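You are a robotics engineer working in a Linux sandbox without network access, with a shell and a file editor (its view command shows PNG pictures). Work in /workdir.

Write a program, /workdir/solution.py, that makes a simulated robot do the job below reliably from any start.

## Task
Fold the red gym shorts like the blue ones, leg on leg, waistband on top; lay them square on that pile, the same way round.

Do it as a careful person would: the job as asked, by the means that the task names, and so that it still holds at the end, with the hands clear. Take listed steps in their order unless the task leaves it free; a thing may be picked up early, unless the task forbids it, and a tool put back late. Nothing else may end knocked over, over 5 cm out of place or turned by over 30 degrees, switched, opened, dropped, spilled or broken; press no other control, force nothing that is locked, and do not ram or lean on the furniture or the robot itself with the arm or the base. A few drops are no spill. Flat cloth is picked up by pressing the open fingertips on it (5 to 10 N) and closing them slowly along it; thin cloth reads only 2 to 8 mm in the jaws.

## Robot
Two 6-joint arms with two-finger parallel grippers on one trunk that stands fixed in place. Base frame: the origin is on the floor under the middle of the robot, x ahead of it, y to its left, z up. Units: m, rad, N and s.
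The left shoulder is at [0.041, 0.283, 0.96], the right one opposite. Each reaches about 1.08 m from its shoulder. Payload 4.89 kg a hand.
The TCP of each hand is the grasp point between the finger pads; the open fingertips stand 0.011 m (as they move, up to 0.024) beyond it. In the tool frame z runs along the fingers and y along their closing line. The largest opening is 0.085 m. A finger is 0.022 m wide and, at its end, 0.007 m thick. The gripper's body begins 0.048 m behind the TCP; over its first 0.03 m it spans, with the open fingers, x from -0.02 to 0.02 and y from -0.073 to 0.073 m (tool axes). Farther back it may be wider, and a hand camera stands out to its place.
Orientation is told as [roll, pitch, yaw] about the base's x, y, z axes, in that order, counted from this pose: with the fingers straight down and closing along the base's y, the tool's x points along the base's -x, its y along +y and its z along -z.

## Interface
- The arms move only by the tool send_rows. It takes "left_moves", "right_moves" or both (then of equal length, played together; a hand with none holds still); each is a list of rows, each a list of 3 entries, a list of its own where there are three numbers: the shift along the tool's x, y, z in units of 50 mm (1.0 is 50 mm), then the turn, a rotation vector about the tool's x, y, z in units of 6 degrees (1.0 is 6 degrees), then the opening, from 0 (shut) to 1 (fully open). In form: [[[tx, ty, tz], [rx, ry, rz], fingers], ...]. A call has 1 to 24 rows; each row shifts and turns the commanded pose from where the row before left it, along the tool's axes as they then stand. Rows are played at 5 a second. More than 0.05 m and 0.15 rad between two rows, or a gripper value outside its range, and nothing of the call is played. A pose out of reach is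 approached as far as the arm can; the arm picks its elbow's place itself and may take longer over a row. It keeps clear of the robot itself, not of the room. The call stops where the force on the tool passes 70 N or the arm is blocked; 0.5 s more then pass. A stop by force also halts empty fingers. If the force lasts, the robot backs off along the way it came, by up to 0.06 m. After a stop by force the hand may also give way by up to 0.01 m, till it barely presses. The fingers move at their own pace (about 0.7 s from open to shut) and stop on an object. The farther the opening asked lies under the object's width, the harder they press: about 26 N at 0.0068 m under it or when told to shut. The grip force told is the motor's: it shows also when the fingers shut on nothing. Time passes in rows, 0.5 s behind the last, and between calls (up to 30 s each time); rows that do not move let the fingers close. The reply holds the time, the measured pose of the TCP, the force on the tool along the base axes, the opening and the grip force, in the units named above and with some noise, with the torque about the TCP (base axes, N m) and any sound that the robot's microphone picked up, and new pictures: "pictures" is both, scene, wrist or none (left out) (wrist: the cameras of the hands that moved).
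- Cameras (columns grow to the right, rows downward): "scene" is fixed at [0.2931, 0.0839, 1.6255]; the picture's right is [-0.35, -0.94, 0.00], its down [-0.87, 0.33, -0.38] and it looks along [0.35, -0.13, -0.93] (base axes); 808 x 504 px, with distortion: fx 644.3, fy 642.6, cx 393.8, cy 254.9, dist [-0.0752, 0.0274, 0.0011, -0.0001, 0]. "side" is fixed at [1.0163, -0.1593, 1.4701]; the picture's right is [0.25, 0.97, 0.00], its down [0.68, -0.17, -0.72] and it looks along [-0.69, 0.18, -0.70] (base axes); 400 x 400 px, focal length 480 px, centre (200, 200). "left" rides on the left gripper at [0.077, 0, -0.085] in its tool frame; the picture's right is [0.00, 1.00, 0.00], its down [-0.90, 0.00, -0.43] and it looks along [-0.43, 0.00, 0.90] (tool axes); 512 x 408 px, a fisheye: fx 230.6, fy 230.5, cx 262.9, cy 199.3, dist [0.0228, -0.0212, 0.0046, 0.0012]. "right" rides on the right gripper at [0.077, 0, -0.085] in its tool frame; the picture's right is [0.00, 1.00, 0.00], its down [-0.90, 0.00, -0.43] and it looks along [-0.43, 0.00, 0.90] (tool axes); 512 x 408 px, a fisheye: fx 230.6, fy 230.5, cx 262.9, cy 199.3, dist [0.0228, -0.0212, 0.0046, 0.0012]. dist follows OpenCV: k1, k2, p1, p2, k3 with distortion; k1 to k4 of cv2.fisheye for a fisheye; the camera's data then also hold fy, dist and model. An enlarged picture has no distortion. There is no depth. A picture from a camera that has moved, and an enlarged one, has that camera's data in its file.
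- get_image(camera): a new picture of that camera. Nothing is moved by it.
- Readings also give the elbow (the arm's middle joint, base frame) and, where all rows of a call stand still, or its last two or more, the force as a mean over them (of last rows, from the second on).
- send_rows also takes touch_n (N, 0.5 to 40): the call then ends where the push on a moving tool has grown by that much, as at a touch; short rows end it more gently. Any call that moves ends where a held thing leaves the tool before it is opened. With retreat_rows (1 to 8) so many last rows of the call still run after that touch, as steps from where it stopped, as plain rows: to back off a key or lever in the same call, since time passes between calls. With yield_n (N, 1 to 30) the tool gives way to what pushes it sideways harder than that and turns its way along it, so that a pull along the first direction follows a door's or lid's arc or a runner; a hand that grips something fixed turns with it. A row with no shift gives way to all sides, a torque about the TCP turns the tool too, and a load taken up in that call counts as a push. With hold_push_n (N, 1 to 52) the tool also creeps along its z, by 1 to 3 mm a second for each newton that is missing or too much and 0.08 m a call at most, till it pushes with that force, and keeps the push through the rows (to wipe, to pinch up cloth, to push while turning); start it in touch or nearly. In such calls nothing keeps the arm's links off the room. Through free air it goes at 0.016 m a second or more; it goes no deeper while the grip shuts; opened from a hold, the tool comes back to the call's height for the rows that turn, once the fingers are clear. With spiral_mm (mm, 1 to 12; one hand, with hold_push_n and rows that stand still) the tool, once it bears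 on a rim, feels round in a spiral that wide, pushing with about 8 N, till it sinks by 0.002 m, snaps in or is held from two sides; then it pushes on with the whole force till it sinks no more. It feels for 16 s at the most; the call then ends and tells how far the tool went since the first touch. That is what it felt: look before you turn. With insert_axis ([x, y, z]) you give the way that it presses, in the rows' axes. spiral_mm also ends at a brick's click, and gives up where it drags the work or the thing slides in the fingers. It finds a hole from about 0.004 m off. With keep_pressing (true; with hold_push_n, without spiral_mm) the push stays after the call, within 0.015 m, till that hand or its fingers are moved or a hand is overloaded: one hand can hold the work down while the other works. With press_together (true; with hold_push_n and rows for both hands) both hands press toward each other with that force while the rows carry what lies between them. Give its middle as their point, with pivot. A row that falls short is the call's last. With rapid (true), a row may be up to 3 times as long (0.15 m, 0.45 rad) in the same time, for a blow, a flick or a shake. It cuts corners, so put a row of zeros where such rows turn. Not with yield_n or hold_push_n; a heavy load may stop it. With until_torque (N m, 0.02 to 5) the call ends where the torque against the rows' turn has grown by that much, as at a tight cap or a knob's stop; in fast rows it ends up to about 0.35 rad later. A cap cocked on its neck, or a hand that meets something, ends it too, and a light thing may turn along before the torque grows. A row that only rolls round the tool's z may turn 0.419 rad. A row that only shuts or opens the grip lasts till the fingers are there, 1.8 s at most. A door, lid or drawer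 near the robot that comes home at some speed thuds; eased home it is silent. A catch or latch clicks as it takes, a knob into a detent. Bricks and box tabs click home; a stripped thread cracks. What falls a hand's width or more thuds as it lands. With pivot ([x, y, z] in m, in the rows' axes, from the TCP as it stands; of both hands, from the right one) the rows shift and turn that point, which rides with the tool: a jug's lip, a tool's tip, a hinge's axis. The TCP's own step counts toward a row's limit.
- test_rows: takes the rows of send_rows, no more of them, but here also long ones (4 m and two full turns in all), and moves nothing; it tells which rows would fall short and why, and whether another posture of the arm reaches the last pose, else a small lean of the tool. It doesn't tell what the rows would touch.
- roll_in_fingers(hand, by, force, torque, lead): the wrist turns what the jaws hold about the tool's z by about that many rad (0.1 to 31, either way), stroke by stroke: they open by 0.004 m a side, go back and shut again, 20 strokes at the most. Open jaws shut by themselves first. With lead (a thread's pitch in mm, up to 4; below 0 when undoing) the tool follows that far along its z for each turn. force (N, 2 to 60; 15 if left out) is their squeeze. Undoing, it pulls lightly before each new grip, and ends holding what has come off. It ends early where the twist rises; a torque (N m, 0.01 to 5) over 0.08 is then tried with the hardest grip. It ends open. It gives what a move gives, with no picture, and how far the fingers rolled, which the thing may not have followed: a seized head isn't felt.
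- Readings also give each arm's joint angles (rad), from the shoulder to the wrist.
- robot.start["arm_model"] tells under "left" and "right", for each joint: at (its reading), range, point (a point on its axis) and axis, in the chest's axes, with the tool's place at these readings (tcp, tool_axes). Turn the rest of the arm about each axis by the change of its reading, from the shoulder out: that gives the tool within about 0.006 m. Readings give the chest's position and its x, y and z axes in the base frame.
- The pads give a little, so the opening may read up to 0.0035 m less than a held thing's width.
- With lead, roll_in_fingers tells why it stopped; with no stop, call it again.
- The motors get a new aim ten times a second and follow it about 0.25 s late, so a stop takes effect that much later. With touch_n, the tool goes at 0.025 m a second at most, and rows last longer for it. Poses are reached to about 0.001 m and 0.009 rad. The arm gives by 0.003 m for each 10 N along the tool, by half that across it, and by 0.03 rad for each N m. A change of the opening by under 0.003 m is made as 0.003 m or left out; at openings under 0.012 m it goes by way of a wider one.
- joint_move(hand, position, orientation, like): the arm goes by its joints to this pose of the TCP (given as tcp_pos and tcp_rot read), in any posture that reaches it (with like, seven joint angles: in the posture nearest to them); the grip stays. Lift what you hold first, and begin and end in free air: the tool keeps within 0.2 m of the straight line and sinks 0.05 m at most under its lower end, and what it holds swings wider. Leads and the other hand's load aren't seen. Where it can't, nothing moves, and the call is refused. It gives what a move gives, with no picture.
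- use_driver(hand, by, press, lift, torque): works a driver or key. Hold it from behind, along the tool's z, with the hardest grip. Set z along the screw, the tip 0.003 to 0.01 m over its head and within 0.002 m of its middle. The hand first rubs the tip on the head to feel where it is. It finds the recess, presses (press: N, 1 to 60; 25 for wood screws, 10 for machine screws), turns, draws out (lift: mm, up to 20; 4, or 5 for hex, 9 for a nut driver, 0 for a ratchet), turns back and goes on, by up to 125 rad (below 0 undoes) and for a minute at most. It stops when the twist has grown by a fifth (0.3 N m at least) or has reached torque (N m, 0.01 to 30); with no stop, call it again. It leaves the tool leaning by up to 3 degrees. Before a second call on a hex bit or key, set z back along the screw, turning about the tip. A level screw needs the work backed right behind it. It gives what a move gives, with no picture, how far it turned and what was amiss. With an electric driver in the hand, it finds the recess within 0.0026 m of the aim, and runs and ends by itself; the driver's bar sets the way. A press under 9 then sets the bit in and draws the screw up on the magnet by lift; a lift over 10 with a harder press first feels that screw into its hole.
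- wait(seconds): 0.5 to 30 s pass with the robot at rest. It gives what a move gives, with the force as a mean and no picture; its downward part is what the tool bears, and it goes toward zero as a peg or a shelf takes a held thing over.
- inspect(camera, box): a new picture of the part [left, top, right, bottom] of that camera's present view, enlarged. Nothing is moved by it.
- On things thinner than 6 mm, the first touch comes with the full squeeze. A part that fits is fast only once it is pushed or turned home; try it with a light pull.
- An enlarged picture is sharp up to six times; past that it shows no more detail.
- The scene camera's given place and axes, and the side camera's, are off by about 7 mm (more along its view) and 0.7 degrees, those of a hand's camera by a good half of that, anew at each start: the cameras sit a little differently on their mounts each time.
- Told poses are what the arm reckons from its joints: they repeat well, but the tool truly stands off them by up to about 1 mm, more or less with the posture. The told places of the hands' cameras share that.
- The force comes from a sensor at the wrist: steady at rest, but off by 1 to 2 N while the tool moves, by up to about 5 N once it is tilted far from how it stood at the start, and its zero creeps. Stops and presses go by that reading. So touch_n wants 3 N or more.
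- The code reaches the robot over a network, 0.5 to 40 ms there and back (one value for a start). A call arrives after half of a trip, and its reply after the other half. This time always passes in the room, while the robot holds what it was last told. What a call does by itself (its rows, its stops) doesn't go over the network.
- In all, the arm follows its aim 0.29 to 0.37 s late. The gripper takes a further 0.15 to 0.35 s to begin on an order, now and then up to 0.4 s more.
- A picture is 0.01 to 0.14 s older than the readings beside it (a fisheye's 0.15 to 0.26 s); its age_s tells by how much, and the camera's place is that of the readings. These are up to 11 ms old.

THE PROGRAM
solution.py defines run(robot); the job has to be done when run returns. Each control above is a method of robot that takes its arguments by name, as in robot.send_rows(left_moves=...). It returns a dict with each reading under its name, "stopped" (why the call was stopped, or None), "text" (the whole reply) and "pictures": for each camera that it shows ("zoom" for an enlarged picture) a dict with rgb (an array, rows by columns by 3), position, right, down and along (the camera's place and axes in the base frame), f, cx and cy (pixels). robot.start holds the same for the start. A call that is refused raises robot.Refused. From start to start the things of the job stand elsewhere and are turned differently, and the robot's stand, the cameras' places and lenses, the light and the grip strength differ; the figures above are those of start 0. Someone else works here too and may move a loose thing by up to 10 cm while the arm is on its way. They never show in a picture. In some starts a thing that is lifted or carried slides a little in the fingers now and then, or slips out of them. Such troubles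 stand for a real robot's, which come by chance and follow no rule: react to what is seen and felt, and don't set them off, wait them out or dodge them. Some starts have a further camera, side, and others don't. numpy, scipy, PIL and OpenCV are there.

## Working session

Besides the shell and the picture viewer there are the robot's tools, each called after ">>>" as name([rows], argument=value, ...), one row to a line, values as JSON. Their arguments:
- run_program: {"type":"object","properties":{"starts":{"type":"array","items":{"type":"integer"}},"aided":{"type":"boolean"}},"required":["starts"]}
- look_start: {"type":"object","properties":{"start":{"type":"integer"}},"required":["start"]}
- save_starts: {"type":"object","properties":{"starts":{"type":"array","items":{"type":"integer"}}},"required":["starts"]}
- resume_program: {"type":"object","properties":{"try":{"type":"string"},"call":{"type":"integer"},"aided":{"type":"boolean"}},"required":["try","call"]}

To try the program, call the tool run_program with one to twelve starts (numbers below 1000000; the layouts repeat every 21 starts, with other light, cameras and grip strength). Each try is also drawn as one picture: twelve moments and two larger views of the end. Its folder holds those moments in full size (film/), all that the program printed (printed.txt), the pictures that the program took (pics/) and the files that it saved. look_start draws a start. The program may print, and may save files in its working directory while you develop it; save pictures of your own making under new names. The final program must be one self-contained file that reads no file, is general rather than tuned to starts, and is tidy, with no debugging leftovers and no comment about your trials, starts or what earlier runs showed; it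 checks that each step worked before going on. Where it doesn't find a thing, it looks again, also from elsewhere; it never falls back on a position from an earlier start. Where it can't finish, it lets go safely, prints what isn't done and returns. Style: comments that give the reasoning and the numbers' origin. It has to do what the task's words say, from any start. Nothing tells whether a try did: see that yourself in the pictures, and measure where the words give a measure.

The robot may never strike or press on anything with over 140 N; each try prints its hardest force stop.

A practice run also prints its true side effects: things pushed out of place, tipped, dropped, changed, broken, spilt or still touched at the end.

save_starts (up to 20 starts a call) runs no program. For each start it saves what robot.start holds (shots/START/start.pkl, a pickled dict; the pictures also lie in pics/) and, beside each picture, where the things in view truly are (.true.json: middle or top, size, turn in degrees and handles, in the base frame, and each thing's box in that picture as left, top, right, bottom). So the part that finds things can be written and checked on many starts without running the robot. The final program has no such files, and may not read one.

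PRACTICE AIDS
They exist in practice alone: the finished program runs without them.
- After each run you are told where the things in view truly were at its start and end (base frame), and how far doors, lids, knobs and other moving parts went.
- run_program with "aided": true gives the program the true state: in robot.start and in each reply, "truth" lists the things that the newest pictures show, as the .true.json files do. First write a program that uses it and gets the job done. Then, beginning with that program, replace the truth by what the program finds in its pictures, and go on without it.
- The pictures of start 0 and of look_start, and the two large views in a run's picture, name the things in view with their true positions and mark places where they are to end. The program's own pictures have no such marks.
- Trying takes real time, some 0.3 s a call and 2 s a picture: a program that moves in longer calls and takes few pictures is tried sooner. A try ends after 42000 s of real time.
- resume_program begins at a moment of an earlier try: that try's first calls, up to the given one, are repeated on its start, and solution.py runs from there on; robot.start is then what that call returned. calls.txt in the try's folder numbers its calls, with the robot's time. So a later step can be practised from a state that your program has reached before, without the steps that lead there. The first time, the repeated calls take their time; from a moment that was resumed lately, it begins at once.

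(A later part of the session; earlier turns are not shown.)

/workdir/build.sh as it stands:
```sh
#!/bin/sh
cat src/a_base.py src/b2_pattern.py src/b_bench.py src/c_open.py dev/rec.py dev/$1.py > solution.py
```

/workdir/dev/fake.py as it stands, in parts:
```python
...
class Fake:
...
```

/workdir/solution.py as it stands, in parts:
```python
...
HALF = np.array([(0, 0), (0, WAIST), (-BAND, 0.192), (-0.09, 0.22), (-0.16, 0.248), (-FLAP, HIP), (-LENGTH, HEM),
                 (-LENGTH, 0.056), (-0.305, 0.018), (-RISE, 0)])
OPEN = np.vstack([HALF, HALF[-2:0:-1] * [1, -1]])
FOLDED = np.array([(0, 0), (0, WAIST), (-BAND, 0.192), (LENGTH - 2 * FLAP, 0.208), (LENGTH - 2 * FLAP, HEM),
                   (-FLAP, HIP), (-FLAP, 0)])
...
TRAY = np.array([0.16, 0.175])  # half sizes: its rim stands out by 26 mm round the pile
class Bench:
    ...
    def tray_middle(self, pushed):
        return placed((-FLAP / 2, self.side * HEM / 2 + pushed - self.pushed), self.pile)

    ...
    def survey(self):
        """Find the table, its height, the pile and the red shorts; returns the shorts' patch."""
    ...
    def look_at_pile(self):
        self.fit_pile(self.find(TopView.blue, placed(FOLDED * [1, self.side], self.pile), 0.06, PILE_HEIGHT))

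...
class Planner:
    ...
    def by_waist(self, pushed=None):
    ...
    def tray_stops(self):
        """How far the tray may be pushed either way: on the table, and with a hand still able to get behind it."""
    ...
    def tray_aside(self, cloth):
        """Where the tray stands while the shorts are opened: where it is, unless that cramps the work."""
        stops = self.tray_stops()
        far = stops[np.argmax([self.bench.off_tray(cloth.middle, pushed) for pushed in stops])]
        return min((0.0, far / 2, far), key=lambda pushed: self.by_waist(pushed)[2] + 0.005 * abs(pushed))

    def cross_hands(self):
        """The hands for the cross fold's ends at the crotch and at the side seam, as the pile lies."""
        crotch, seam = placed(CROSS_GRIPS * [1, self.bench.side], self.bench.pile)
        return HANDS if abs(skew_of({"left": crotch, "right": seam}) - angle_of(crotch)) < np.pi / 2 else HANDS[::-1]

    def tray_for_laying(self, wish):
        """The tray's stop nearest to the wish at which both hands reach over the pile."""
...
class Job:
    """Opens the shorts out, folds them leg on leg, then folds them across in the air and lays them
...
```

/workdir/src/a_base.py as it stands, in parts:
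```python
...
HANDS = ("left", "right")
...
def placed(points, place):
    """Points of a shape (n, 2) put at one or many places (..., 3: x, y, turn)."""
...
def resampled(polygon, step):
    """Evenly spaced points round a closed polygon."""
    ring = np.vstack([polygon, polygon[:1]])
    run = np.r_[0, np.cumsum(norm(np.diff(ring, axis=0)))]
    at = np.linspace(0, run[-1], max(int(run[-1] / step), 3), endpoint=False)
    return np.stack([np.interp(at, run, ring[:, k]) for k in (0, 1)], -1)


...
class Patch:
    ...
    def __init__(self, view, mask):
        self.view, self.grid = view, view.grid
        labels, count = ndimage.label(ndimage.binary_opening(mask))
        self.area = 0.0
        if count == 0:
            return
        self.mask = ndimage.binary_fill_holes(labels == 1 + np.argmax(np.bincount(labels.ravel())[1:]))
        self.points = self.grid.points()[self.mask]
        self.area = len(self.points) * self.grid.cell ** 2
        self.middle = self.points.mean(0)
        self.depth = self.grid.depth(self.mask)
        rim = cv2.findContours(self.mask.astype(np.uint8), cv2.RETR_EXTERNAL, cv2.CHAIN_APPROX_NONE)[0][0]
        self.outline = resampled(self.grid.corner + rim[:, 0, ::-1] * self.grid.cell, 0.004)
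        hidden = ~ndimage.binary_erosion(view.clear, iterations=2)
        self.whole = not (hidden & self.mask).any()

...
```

```bash
cd /workdir && cat dev/plans.py dev/feas.py; for f in /tmp/f1.txt /tmp/f2.txt; do awk '/^==/{n=0} {if(/^spread plan/){n++; if(n<=3)print} else if(!/^(seen|span|STEP)/ && !seen[$0]++) print}' $f | cut -c1-230; done
```

```text
import sys,os,time;sys.path.insert(0,'/workdir/dev')
from fake import Fake
os.makedirs('/tmp/fk',exist_ok=True);os.chdir('/tmp/fk')
exec(open('/workdir/solution.py').read())
ims=[]
for i in (0,1,2,5,7,8,9,11,14,17,19,20):
    j=Job(Fake(i,globals()));b=j.bench;b.survey();j.look_at_pile();print(i,j.under,round(j.goal.mean,4),end=' ')
    shape = np.vstack([OPEN, resampled(OPEN, 0.12), FOLDED[-2:] * [1, j.under] + [0.03, 0]])
    t=time.time();place,side=j.plan_spread(0.31,shape,j.folding_room)
    im=np.zeros(b.map.shape+(3,),np.uint8);im[b.table>0]=(120,120,120);im[b.free>0]=(140,190,220)
    im=cv2.resize(im,None,fx=1.6,fy=1.6)
    px=lambda P:((np.asarray(P)-b.map.corner)/b.map.cell*1.6)[...,::-1].round().astype(np.int32)
    cv2.polylines(im,[px(placed(OPEN,place))],True,(0,0,255));cv2.polylines(im,[px(placed(FOLDED,place))],True,(0,0,120));cv2.polylines(im,[px(j.goal.at(FOLDED))],True,(255,0,0))
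    for h in HANDS: cv2.circle(im,tuple(map(int,px(b.arm[h].foot[:2]))),int(1.02/0.005),(0,255,0));cv2.circle(im,tuple(map(int,px(b.arm[h].foot[:2]))),int(.93/0.005),(0,128,0))
    im=im[::-1,::-1].copy();cv2.putText(im,str(i),(5,15),0,.5,(255,255,255));ims.append(im)
cv2.imwrite('/workdir/pics/a.png',np.vstack([np.hstack(ims[k:k+3]) for k in range(0,12,3)]))
import sys,os,time,pickle
exec(open('/workdir/src/a_base.py').read()+open('/workdir/src/b_bench.py').read()+open('/workdir/src/b2_pattern.py').read())
M=pickle.load(open('/workdir/dev/maps.pkl','rb'))
F=np.array([(0,0),(0,WAIST),(-0.068,0.208),(-0.068,HEM),(-FLAP,HIP),(-FLAP,0)])*[1,-1]
class R: pass
ims=[]
for i,m in M.items():
    r=R();r.start=pickle.load(open('/workdir/shots/0/start.pkl','rb'));b=Bench(r);b.top=0.75
    b.table=b.map.depth(b.map.filled(m['table']));p=R();p.outline=placed(F,m['goal']);b.keep_off(p)
    pts=b.map.points()[::2,::2].reshape(-1,2);pts=pts[b.room(pts)>0];tu=np.arange(48)*np.pi/24
    P=np.c_[np.repeat(pts,48,0),np.tile(tu,len(pts))]
    room=b.room(placed(np.vstack([OPEN,resampled(OPEN,0.08)]),P)).min(1);k=room>-0.04;P=P[k];room=room[k]
    def duo(a,c,h=0,s=0.65): return b.duet(placed(a,P),placed(c,P),h,s)
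    def either(*prs): return np.maximum(np.min([duo(a,c,*o) for a,c,*o in prs],0),np.min([duo(c,a,*o) for a,c,*o in prs],0))
    k=np.minimum(b.spare('left',placed((-.23,0),P)),b.spare('right',placed((-.23,0),P)))>-0.15;P=P[k];room=room[k]
    sp=either(((-.02,.165),(-.02,-.165)),((-.47,.165),(-.47,-.165),0.46,1.0))
    f1=either(((-.085,.2),(-.41,.275)),((-.085,-.19),(-.41,-.265)))
    ks=[(-FLAP,-.018),(-FLAP,-.25)]
    if b.share(*placed(ks,m['goal']))[0][0]=='right': ks=ks[::-1]
    hf=duo(*ks,0,0.5)
    im=np.zeros(b.map.shape+(3,),np.uint8);im[b.table>0]=(120,120,120);im[b.free>0]=(140,190,220)
    im=cv2.resize(im,None,fx=1.3,fy=1.3);px=lambda P:((np.asarray(P)-b.map.corner)/b.map.cell*1.3)[...,::-1].round().astype(np.int32)
    o=[]
    for col,A in (((0,0,255),[room,sp,f1,hf]),((200,0,200),[room,sp,f1])):
        A=np.array(A);k=np.argmax(A.min(0));o+=[P[k].round(2),A[:,k].round(3)]
        cv2.polylines(im,[px(placed(OPEN,P[k]))],True,col)
    print(i,*o,len(P))
    cv2.polylines(im,[px(p.outline)],True,(255,0,0))
    for h in HANDS: cv2.circle(im,tuple(map(int,px(b.arm[h].foot[:2]))),int(1.06/0.008*1.3),(0,255,0))
    im=im[::-1,::-1].copy();cv2.putText(im,str(i),(5,15),0,.5,(255,255,255));ims.append(im)
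ims+=[ims[0]*0]
cv2.imwrite('/workdir/pics/a.png',np.vstack([np.hstack(ims[k:k+4]) for k in range(0,20,4)]))
== 0 18.5
spread plan [0.87  0.16  0.785] 0.0189 room -0.001
spread plan [0.87  0.16  0.785] 0.0189 room -0.001
spread plan [0.87  0.16  0.785] 0.0189 room -0.001
slant,unlevel [(0.55, -0.0), (0.0, -0.0)] spread_by_tail>spread_by_corners>take>pinch
slant,unlevel [(0.6, -0.0), (0.0, -0.0)] spread_by_tail>spread_by_corners>take>pinch
slant,unlevel [(0.6, 0.0), (0.0, -0.0)] spread_by_tail>spread_by_corners>take>pinch
slant,unlevel [(0.55, 0.0), (0.0, -0.0)] spread_by_tail>spread_by_corners>take>pinch
flipped True
lay plans [(None, np.float64(0.1285), np.float64(0.08)), (array([0.53, 0.11, 1.96]), np.float64(0.008), np.float64(0.08))]
push 0.08 cloth off tray 0.099
RES final edges [-0.002 -0.001] [0.001 0.001] size [0.268 0.3  ] [ 0. -0. -0.] [0.994 0.001 0.003]
push 0.0 cloth off tray -0.096
#220 t=426.8 w=18 ti
== 1 19.1
spread plan [0.51  0.136 3.142] 0.0514 room -0.022
spread plan [ 0.558 -0.2    3.272] 0.015 room 0.042
spread plan [ 0.558 -0.176  3.272] 0.0148 room 0.045
push -0.16 cloth off tray 0.419
slant,unlevel [(0.8, -0.0)] shake_out>trail>take>pinch
WARN slack -0.008 gap 0.112 low 0.037 shake_out>spread>hang>carry
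FAILED the shorts would not come out neatly folded
push 0.0 cloth off tray -0.032
#213 t=421.9 w=19 ti
== 2 15.0
spread plan [0.726 0.064 4.712] 0.1325 room -0.037
spread plan [0.726 0.064 4.712] 0.1325 room -0.037
spread plan [0.726 0.064 4.712] 0.1325 room -0.037
Going back a step: the arms are in each other's way.
#210 t=419.4 w=15 ti
== 3 11.2
spread plan [ 0.51  -0.08   3.272] 0.0671 room -0.031
spread plan [0.51  0.112 3.011] 0.0369 room -0.013
spread plan [0.51  0.16  3.142] 0.0154 room 0.012
push -0.32 cloth off tray 0.489
flipped False
slant,unlevel [(0.6, 0.0), (0.0, 0.0)] fold_legs>take>pinch
WARN slack -0.000 gap 0.027 low 0.019 fold_legs>carry
lay plans [(None, np.float64(0.3139), np.float64(0.0)), (array([ 0.56, -0.1 ,  3.01]), np.float64(0.0114), np.float64(0.0)), (None, np.float64(0.3573), np.float64(-0.06)), (array([ 0.58, -0.08,  3.14]), np.float64(0.0102), np.floa
push -0.06 cloth off tray 0.06
RES final edges [-0.001 -0.002] [0.001 0.001] size [0.267 0.3  ] [-0.     0.001 -0.002] [0.993 0.001 0.003]
push 0.0 cloth off tray -0.068
#123 t=230.2 w=11 ti
== 5 20.9
spread plan [0.51  0.088 3.011] 0.0541 room -0.02
spread plan [ 0.414 -0.248  3.011] 0.012 room 0.013
spread plan [ 0.462 -0.104  3.011] 0.0051 room 0.037
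push -0.32 cloth off tray 0.609
slant,unlevel [(0.35, -0.0)] shake_out>trail>take>pinch
push 0.0 cloth off tray -0.059
WARN slack 0.096 gap 0.005 low 0.021 tidy_up>move_tray>push_tray>lift
push 0.0 cloth off tray 0.12
WARN slack 0.006 gap 0.024 low 0.157 tidy_up>move_tray>look_at_pile>find>view>travel
push 0.0 cloth off tray -0.025
#234 t=459.8 w=21 ti
== 6 17.8
spread plan [ 0.726 -0.176  4.581] 0.0649 room -0.023
spread plan [0.558 0.184 3.011] 0.0264 room 0.023
spread plan [0.558 0.208 3.011] 0.0218 room 0.027
push -0.3 cloth off tray 0.538
slant,unlevel [(0.7, 0.0), (0.0, 0.0)] fold_legs>take>pinch
slant,unlevel [(0.7, 0.0), (0.0, -0.0)] fold_legs>take>pinch
push 0.0 cloth off tray 0.016
#232 t=450.0 w=18 ti
== 7 14.8
spread plan [ 0.702 -0.2    4.974] 0.0042 room 0.025
spread plan [ 0.702 -0.2    4.974] 0.0042 room 0.025
spread plan [ 0.702 -0.2    4.974] 0.0042 room 0.025
#244 t=449.4 w=15 ti
== 8 17.3
spread plan [ 0.75  -0.128  4.712] 0.019 room 0.012
spread plan [0.462 0.16  3.142] 0.0042 room 0.047
spread plan [0.462 0.16  3.142] 0.0042 room 0.047
push -0.16 cloth off tray 0.295
slant,unlevel [(0.4, -0.0), (0.0, 0.0)] fold_legs>take>pinch
slant,unlevel [(0.55, 0.0)] shake_out>take>pinch
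slant,unlevel [(0.65, 0.0)] shake_out>take>pinch
slant,unlevel [(0.4, -0.0), (0.0, -0.0)] fold_legs>take>pinch
slant,unlevel [(0.6, 0.0)] shake_out>take>pinch
push 0.0 cloth off tray -0.01
#230 t=448.6 w=17 ti
== 9 14.3
spread plan [0.51  0.304 3.142] 0.0991 room -0.014
spread plan [0.51  0.304 3.142] 0.0991 room -0.014
spread plan [0.51  0.304 3.142] 0.0991 room -0.014
WARN slack -0.042 gap 0.216 low 0.030 spread_by_waist>spread>hang>carry
WARN slack -0.042 gap 0.256 low 0.469 spread_by_waist>spread>hang>carry
WARN slack -0.041 gap 0.257 low 0.461 spread_by_waist>spread>carry
WARN slack -0.023 gap 0.220 low 0.013 spread_by_waist>spread>lay>carry
WARN slack -0.029 gap 0.217 low 0.030 spread_by_waist>spread>hang>carry
WARN slack -0.030 gap 0.258 low 0.460 spread_by_waist>spread>hang>carry
WARN slack -0.041 gap 0.258 low 0.461 spread_by_waist>spread>carry
WARN slack -0.021 gap 0.218 low 0.029 spread_by_waist>spread>hang>carry
WARN slack -0.042 gap 0.258 low 0.469 spread_by_waist>spread>hang>carry
#210 t=424.6 w=14 ti
== 10 18.1
spread plan [0.654 0.352 1.702] 0.0089 room 0.01
spread plan [0.462 0.136 3.142] 0.0054 room 0.028
spread plan [0.462 0.136 3.142] 0.0054 room 0.028
push -0.13 cloth off tray 0.396
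FAILED the shorts would not come out neatly folded
push 0.0 cloth off tray -0.009
#223 t=441.0 w=18 ti
== 11 11.1
spread plan [ 0.75  -0.152  4.843] 0.0045 room 0.049
spread plan [0.414 0.136 3.272] 0.0031 room 0.059
spread plan [0.414 0.136 3.272] 0.0031 room 0.059
push -0.16 cloth off tray 0.381
flipped False
lay plans [(None, np.float64(0.118), np.float64(0.0)), (array([0.41, 0.06, 3.01]), np.float64(0.008), np.float64(0.0)), (None, np.float64(0.0182), np.float64(-0.08)), (array([0.41, 0.14, 3.01]), np.float64(0.0065), np.float64(-0.0
push -0.08 cloth off tray 0.068
RES final edges [-0.001 -0.001] [ 0.001 -0.   ] size [0.268 0.299] [-0.    -0.    -0.002] [0.996 0.001 0.003]
push 0.0 cloth off tray -0.052
#121 t=218.4 w=11 ti
== 13 17.1
spread plan [0.654 0.328 1.702] 0.0156 room -0.001
spread plan [0.438 0.16  3.142] 0.0038 room 0.042
spread plan [0.438 0.184 3.142] 0.0036 room 0.052
push 0.0 cloth off tray -0.007
#212 t=421.4 w=17 ti
== 14 16.5
spread plan [ 0.678 -0.464  4.843] 0.0094 room 0.011
spread plan [ 0.678 -0.464  4.843] 0.0094 room 0.011
spread plan [ 0.678 -0.464  4.843] 0.0094 room 0.011
slant,unlevel [(0.45, 0.0)] shake_out>trail>take>pinch
slant,unlevel [(0.4, 0.0), (0.0, -0.0)] spread_by_tail>spread_by_corners>take>pinch
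#201 t=409.4 w=17 ti
== 15 11.8
spread plan [ 0.462 -0.032  3.272] 0.0168 room 0.011
spread plan [0.462 0.112 3.272] 0.007 room 0.027
spread plan [0.462 0.112 3.272] 0.007 room 0.027
push -0.16 cloth off tray 0.488
slant,unlevel [(0.45, -0.0), (0.0, -0.0)] fold_legs>take>pinch
lay plans [(None, np.float64(0.2169), np.float64(0.0)), (array([ 0.53, -0.06,  3.27]), np.float64(0.0088), np.float64(0.0)), (None, np.float64(0.0854), np.float64(-0.06)), (array([0.51, 0.04, 3.14]), np.float64(0.0076), np.float64
push -0.06 cloth off tray 0.059
RES final edges [-0.002 -0.002] [0.001 0.   ] size [0.268 0.3  ] [-0.001  0.    -0.003] [0.995 0.001 0.004]
push 0.0 cloth off tray -0.068
#123 t=225.4 w=12 ti
== 16 10.6
spread plan [0.39  0.088 3.142] 0.0049 room 0.028
spread plan [0.438 0.136 3.142] 0.003 room 0.068
spread plan [0.438 0.136 3.142] 0.003 room 0.068
push -0.16 cloth off tray 0.457
slant,unlevel [(0.35, -0.0), (0.0, 0.0)] fold_legs>take>pinch
lay plans [(None, np.float64(0.0784), np.float64(0.04)), (array([0.44, 0.06, 3.01]), np.float64(0.0074), np.float64(0.04))]
push 0.04 cloth off tray 0.055
RES final edges [-0.002 -0.001] [0.003 0.002] size [0.269 0.301] [-0.001  0.    -0.003] [1.    0.001 0.004]
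push 0.0 cloth off tray -0.095
#121 t=225.0 w=11 ti
== 17 19.9
spread plan [ 0.51  -0.224  3.142] 0.0308 room 0.004
spread plan [ 0.51  -0.104  3.142] 0.012 room 0.02
spread plan [ 0.486 -0.08   3.272] 0.0117 room 0.024
push -0.16 cloth off tray 0.482
push 0.0 cloth off tray -0.043
#213 t=419.3 w=20 ti
== 18 10.5
spread plan [ 0.774 -0.152  4.712] 0.0401 room -0.006
spread plan [0.51  0.16  3.142] 0.0121 room 0.028
spread plan [0.51  0.16  3.142] 0.0121 room 0.028
push -0.16 cloth off tray 0.289
slant,unlevel [(0.6, -0.0), (0.0, -0.0)] fold_legs>take>pinch
WARN slack -0.000 gap 0.026 low 0.019 fold_legs>carry
lay plans [(None, np.float64(0.2318), np.float64(0.02)), (array([ 0.53, -0.01,  3.01]), np.float64(0.0092), np.float64(0.02))]
push 0.02 cloth off tray 0.065
RES final edges [-0.002 -0.003] [ 0.002 -0.001] size [0.269 0.3  ] [-0.001  0.    -0.002] [0.994 0.001 0.004]
#122 t=219.5 w=10 ti
== 19 18.8
spread plan [0.87  0.088 0.654] 0.0065 room 0.025
spread plan [0.87  0.088 0.654] 0.0065 room 0.025
spread plan [0.87  0.088 0.654] 0.0065 room 0.025
slant,unlevel [(0.0, -0.0), (0.55, 0.0)] spread_by_tail>spread_by_corners>take>pinch
slant,unlevel [(0.0, -0.0), (0.55, -0.0)] spread_by_tail>spread_by_corners>take>pinch
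slant,unlevel [(0.0, -0.0), (0.5, 0.0)] spread_by_tail>spread_by_corners>take>pinch
#212 t=418.0 w=19 ti
== 20 19.4
spread plan [ 0.774 -0.008  1.571] 0.0586 room -0.013
spread plan [ 0.534 -0.2    3.272] 0.0158 room 0.027
spread plan [ 0.51  -0.128  3.142] 0.0109 room 0.028
push -0.32 cloth off tray 0.523
Going back a step: the arms are in each other's way.
push 0.0 cloth off tray -0.06
push 0.0 cloth off tray 0.146
push 0.0 cloth off tray -0.058
#249 t=477.8 w=19 ti
```

```bash
cd /workdir && python - <<'E'
import re
p='src/a_base.py';s=open(p).read()
s=s.replace("""        self.outline = resampled(self.grid.corner + rim[:, 0, ::-1] * self.grid.cell, 0.004)
""","""        rim = ndimage.gaussian_filter1d(rim[:, 0, ::-1] * self.grid.cell, 1.0, axis=0, mode="wrap")
        self.outline = resampled(self.grid.corner + rim, 0.004)
""")
open(p,'w').write(s)
E
./build.sh e6
cat > dev/plans.py <<'E'
import sys,os,time;sys.path.insert(0,'/workdir/dev')
from fake import Fake
os.makedirs('/tmp/fk',exist_ok=True);os.chdir('/tmp/fk')
exec(open('/workdir/solution.py').read())
ims=[];pr=print;print=lambda *a,**k:None
L=list(map(int,sys.argv[1:])) or (0,1,2,3,5,6,7,8,9,14,17,19)
for i in L:
    f=Fake(i,globals());j=Job(f);b=j.bench;h=b.survey();b.look_at_pile();P=j.planner
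    aside=P.tray_aside(h);place,side,c=P.by_waist(aside);st=P.tray_stops();lay=P.tray_for_laying(0.0)
    pr(i,b.side,b.pile.round(2),'stops',st.min(),st.max(),'aside',aside,'lay',lay,P.cross_hands(),place.round(2),round(c,4))
    im=np.zeros(b.map.shape+(3,),np.uint8);im[b.table>0]=(140,190,220)
    im=cv2.resize(im,None,fx=1.6,fy=1.6)
    px=lambda P:((np.asarray(P)-b.map.corner)/b.map.cell*1.6)[...,::-1].round().astype(np.int32)
    pl=lambda P,c:cv2.polylines(im,[px(P)],True,c)
    pl(placed(OPEN,place),(0,0,255));pl(placed(HALF*[1,b.side],place),(0,0,100));pl(placed(FOLDED*[1,b.side],b.pile),(255,0,0));pl(f.m['table'],(200,200,200));pl(h.outline,(100,100,255))
    for p,c in ((0,(60,60,60)),(aside,(160,0,160))): pl(placed(TRAY*[(1,1),(1,-1),(-1,-1),(-1,1)],np.r_[b.tray_middle(p),b.pile[2]]),c)
    for h in HANDS: cv2.circle(im,tuple(map(int,px(b.arm[h].foot[:2]))),int(1.02/0.005),(0,255,0));cv2.circle(im,tuple(map(int,px(b.arm[h].foot[:2]))),int(.93/0.005),(0,128,0))
    im=im[::-1,::-1][:,40:-40].copy();cv2.putText(im,str(i),(5,15),0,.5,(255,255,255));ims.append(im)
while len(ims)%3: ims.append(ims[0]*0)
cv2.imwrite('/workdir/pics/a.png',np.vstack([np.hstack(ims[k:k+3]) for k in range(0,len(ims),3)]))
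E
python dev/plans.py
```

```text
0 -1 [0.77 0.4  2.45] stops 0.0 0.32 aside 0.0 lay 0.08 ('right', 'left') [0.87 0.16 0.79] 0.022
1 -1 [ 0.54 -0.02  3.26] stops -0.32 0.32 aside -0.16 lay 0.0 ('right', 'left') [ 0.56 -0.2   3.27] 0.0151
2 -1 [0.52 0.59 3.22] stops -0.18 0.32 aside 0.0 lay 0.28 ('right', 'left') [0.73 0.06 4.71] 0.1349
3 -1 [0.58 0.26 2.99] stops -0.32 0.32 aside -0.32 lay 0.0 ('right', 'left') [0.51 0.16 3.14] 0.0154
5 -1 [ 0.5  -0.08  3.01] stops -0.32 0.32 aside -0.32 lay 0.0 ('right', 'left') [ 0.46 -0.1   3.01] 0.0051
6 -1 [0.61 0.33 3.09] stops -0.3 0.32 aside -0.3 lay 0.06 ('right', 'left') [0.56 0.21 3.01] 0.0218
7 -1 [ 1.05 -0.19  0.19] stops 0.0 0.32 aside 0.0 lay 0.2 ('left', 'right') [ 0.7  -0.2   4.97] 0.0042
8 -1 [0.49 0.4  3.07] stops -0.32 0.32 aside -0.16 lay 0.02 ('right', 'left') [0.44 0.16 3.14] 0.0042
9 -1 [0.54 0.62 3.16] stops -0.1 0.32 aside 0.0 lay 0.3 ('right', 'left') [0.51 0.3  3.14] 0.0991
14 -1 [ 1.02 -0.48  6.33] stops 0.0 0.32 aside 0.0 lay 0.32 ('left', 'right') [ 0.68 -0.46  4.84] 0.0096
17 -1 [0.51 0.04 3.31] stops -0.32 0.32 aside -0.16 lay 0.0 ('right', 'left') [ 0.51 -0.1   3.14] 0.012
19 -1 [0.78 0.35 2.17] stops 0.0 0.32 aside 0.0 lay 0.02 ('right', 'left') [0.87 0.09 0.65] 0.0065
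```

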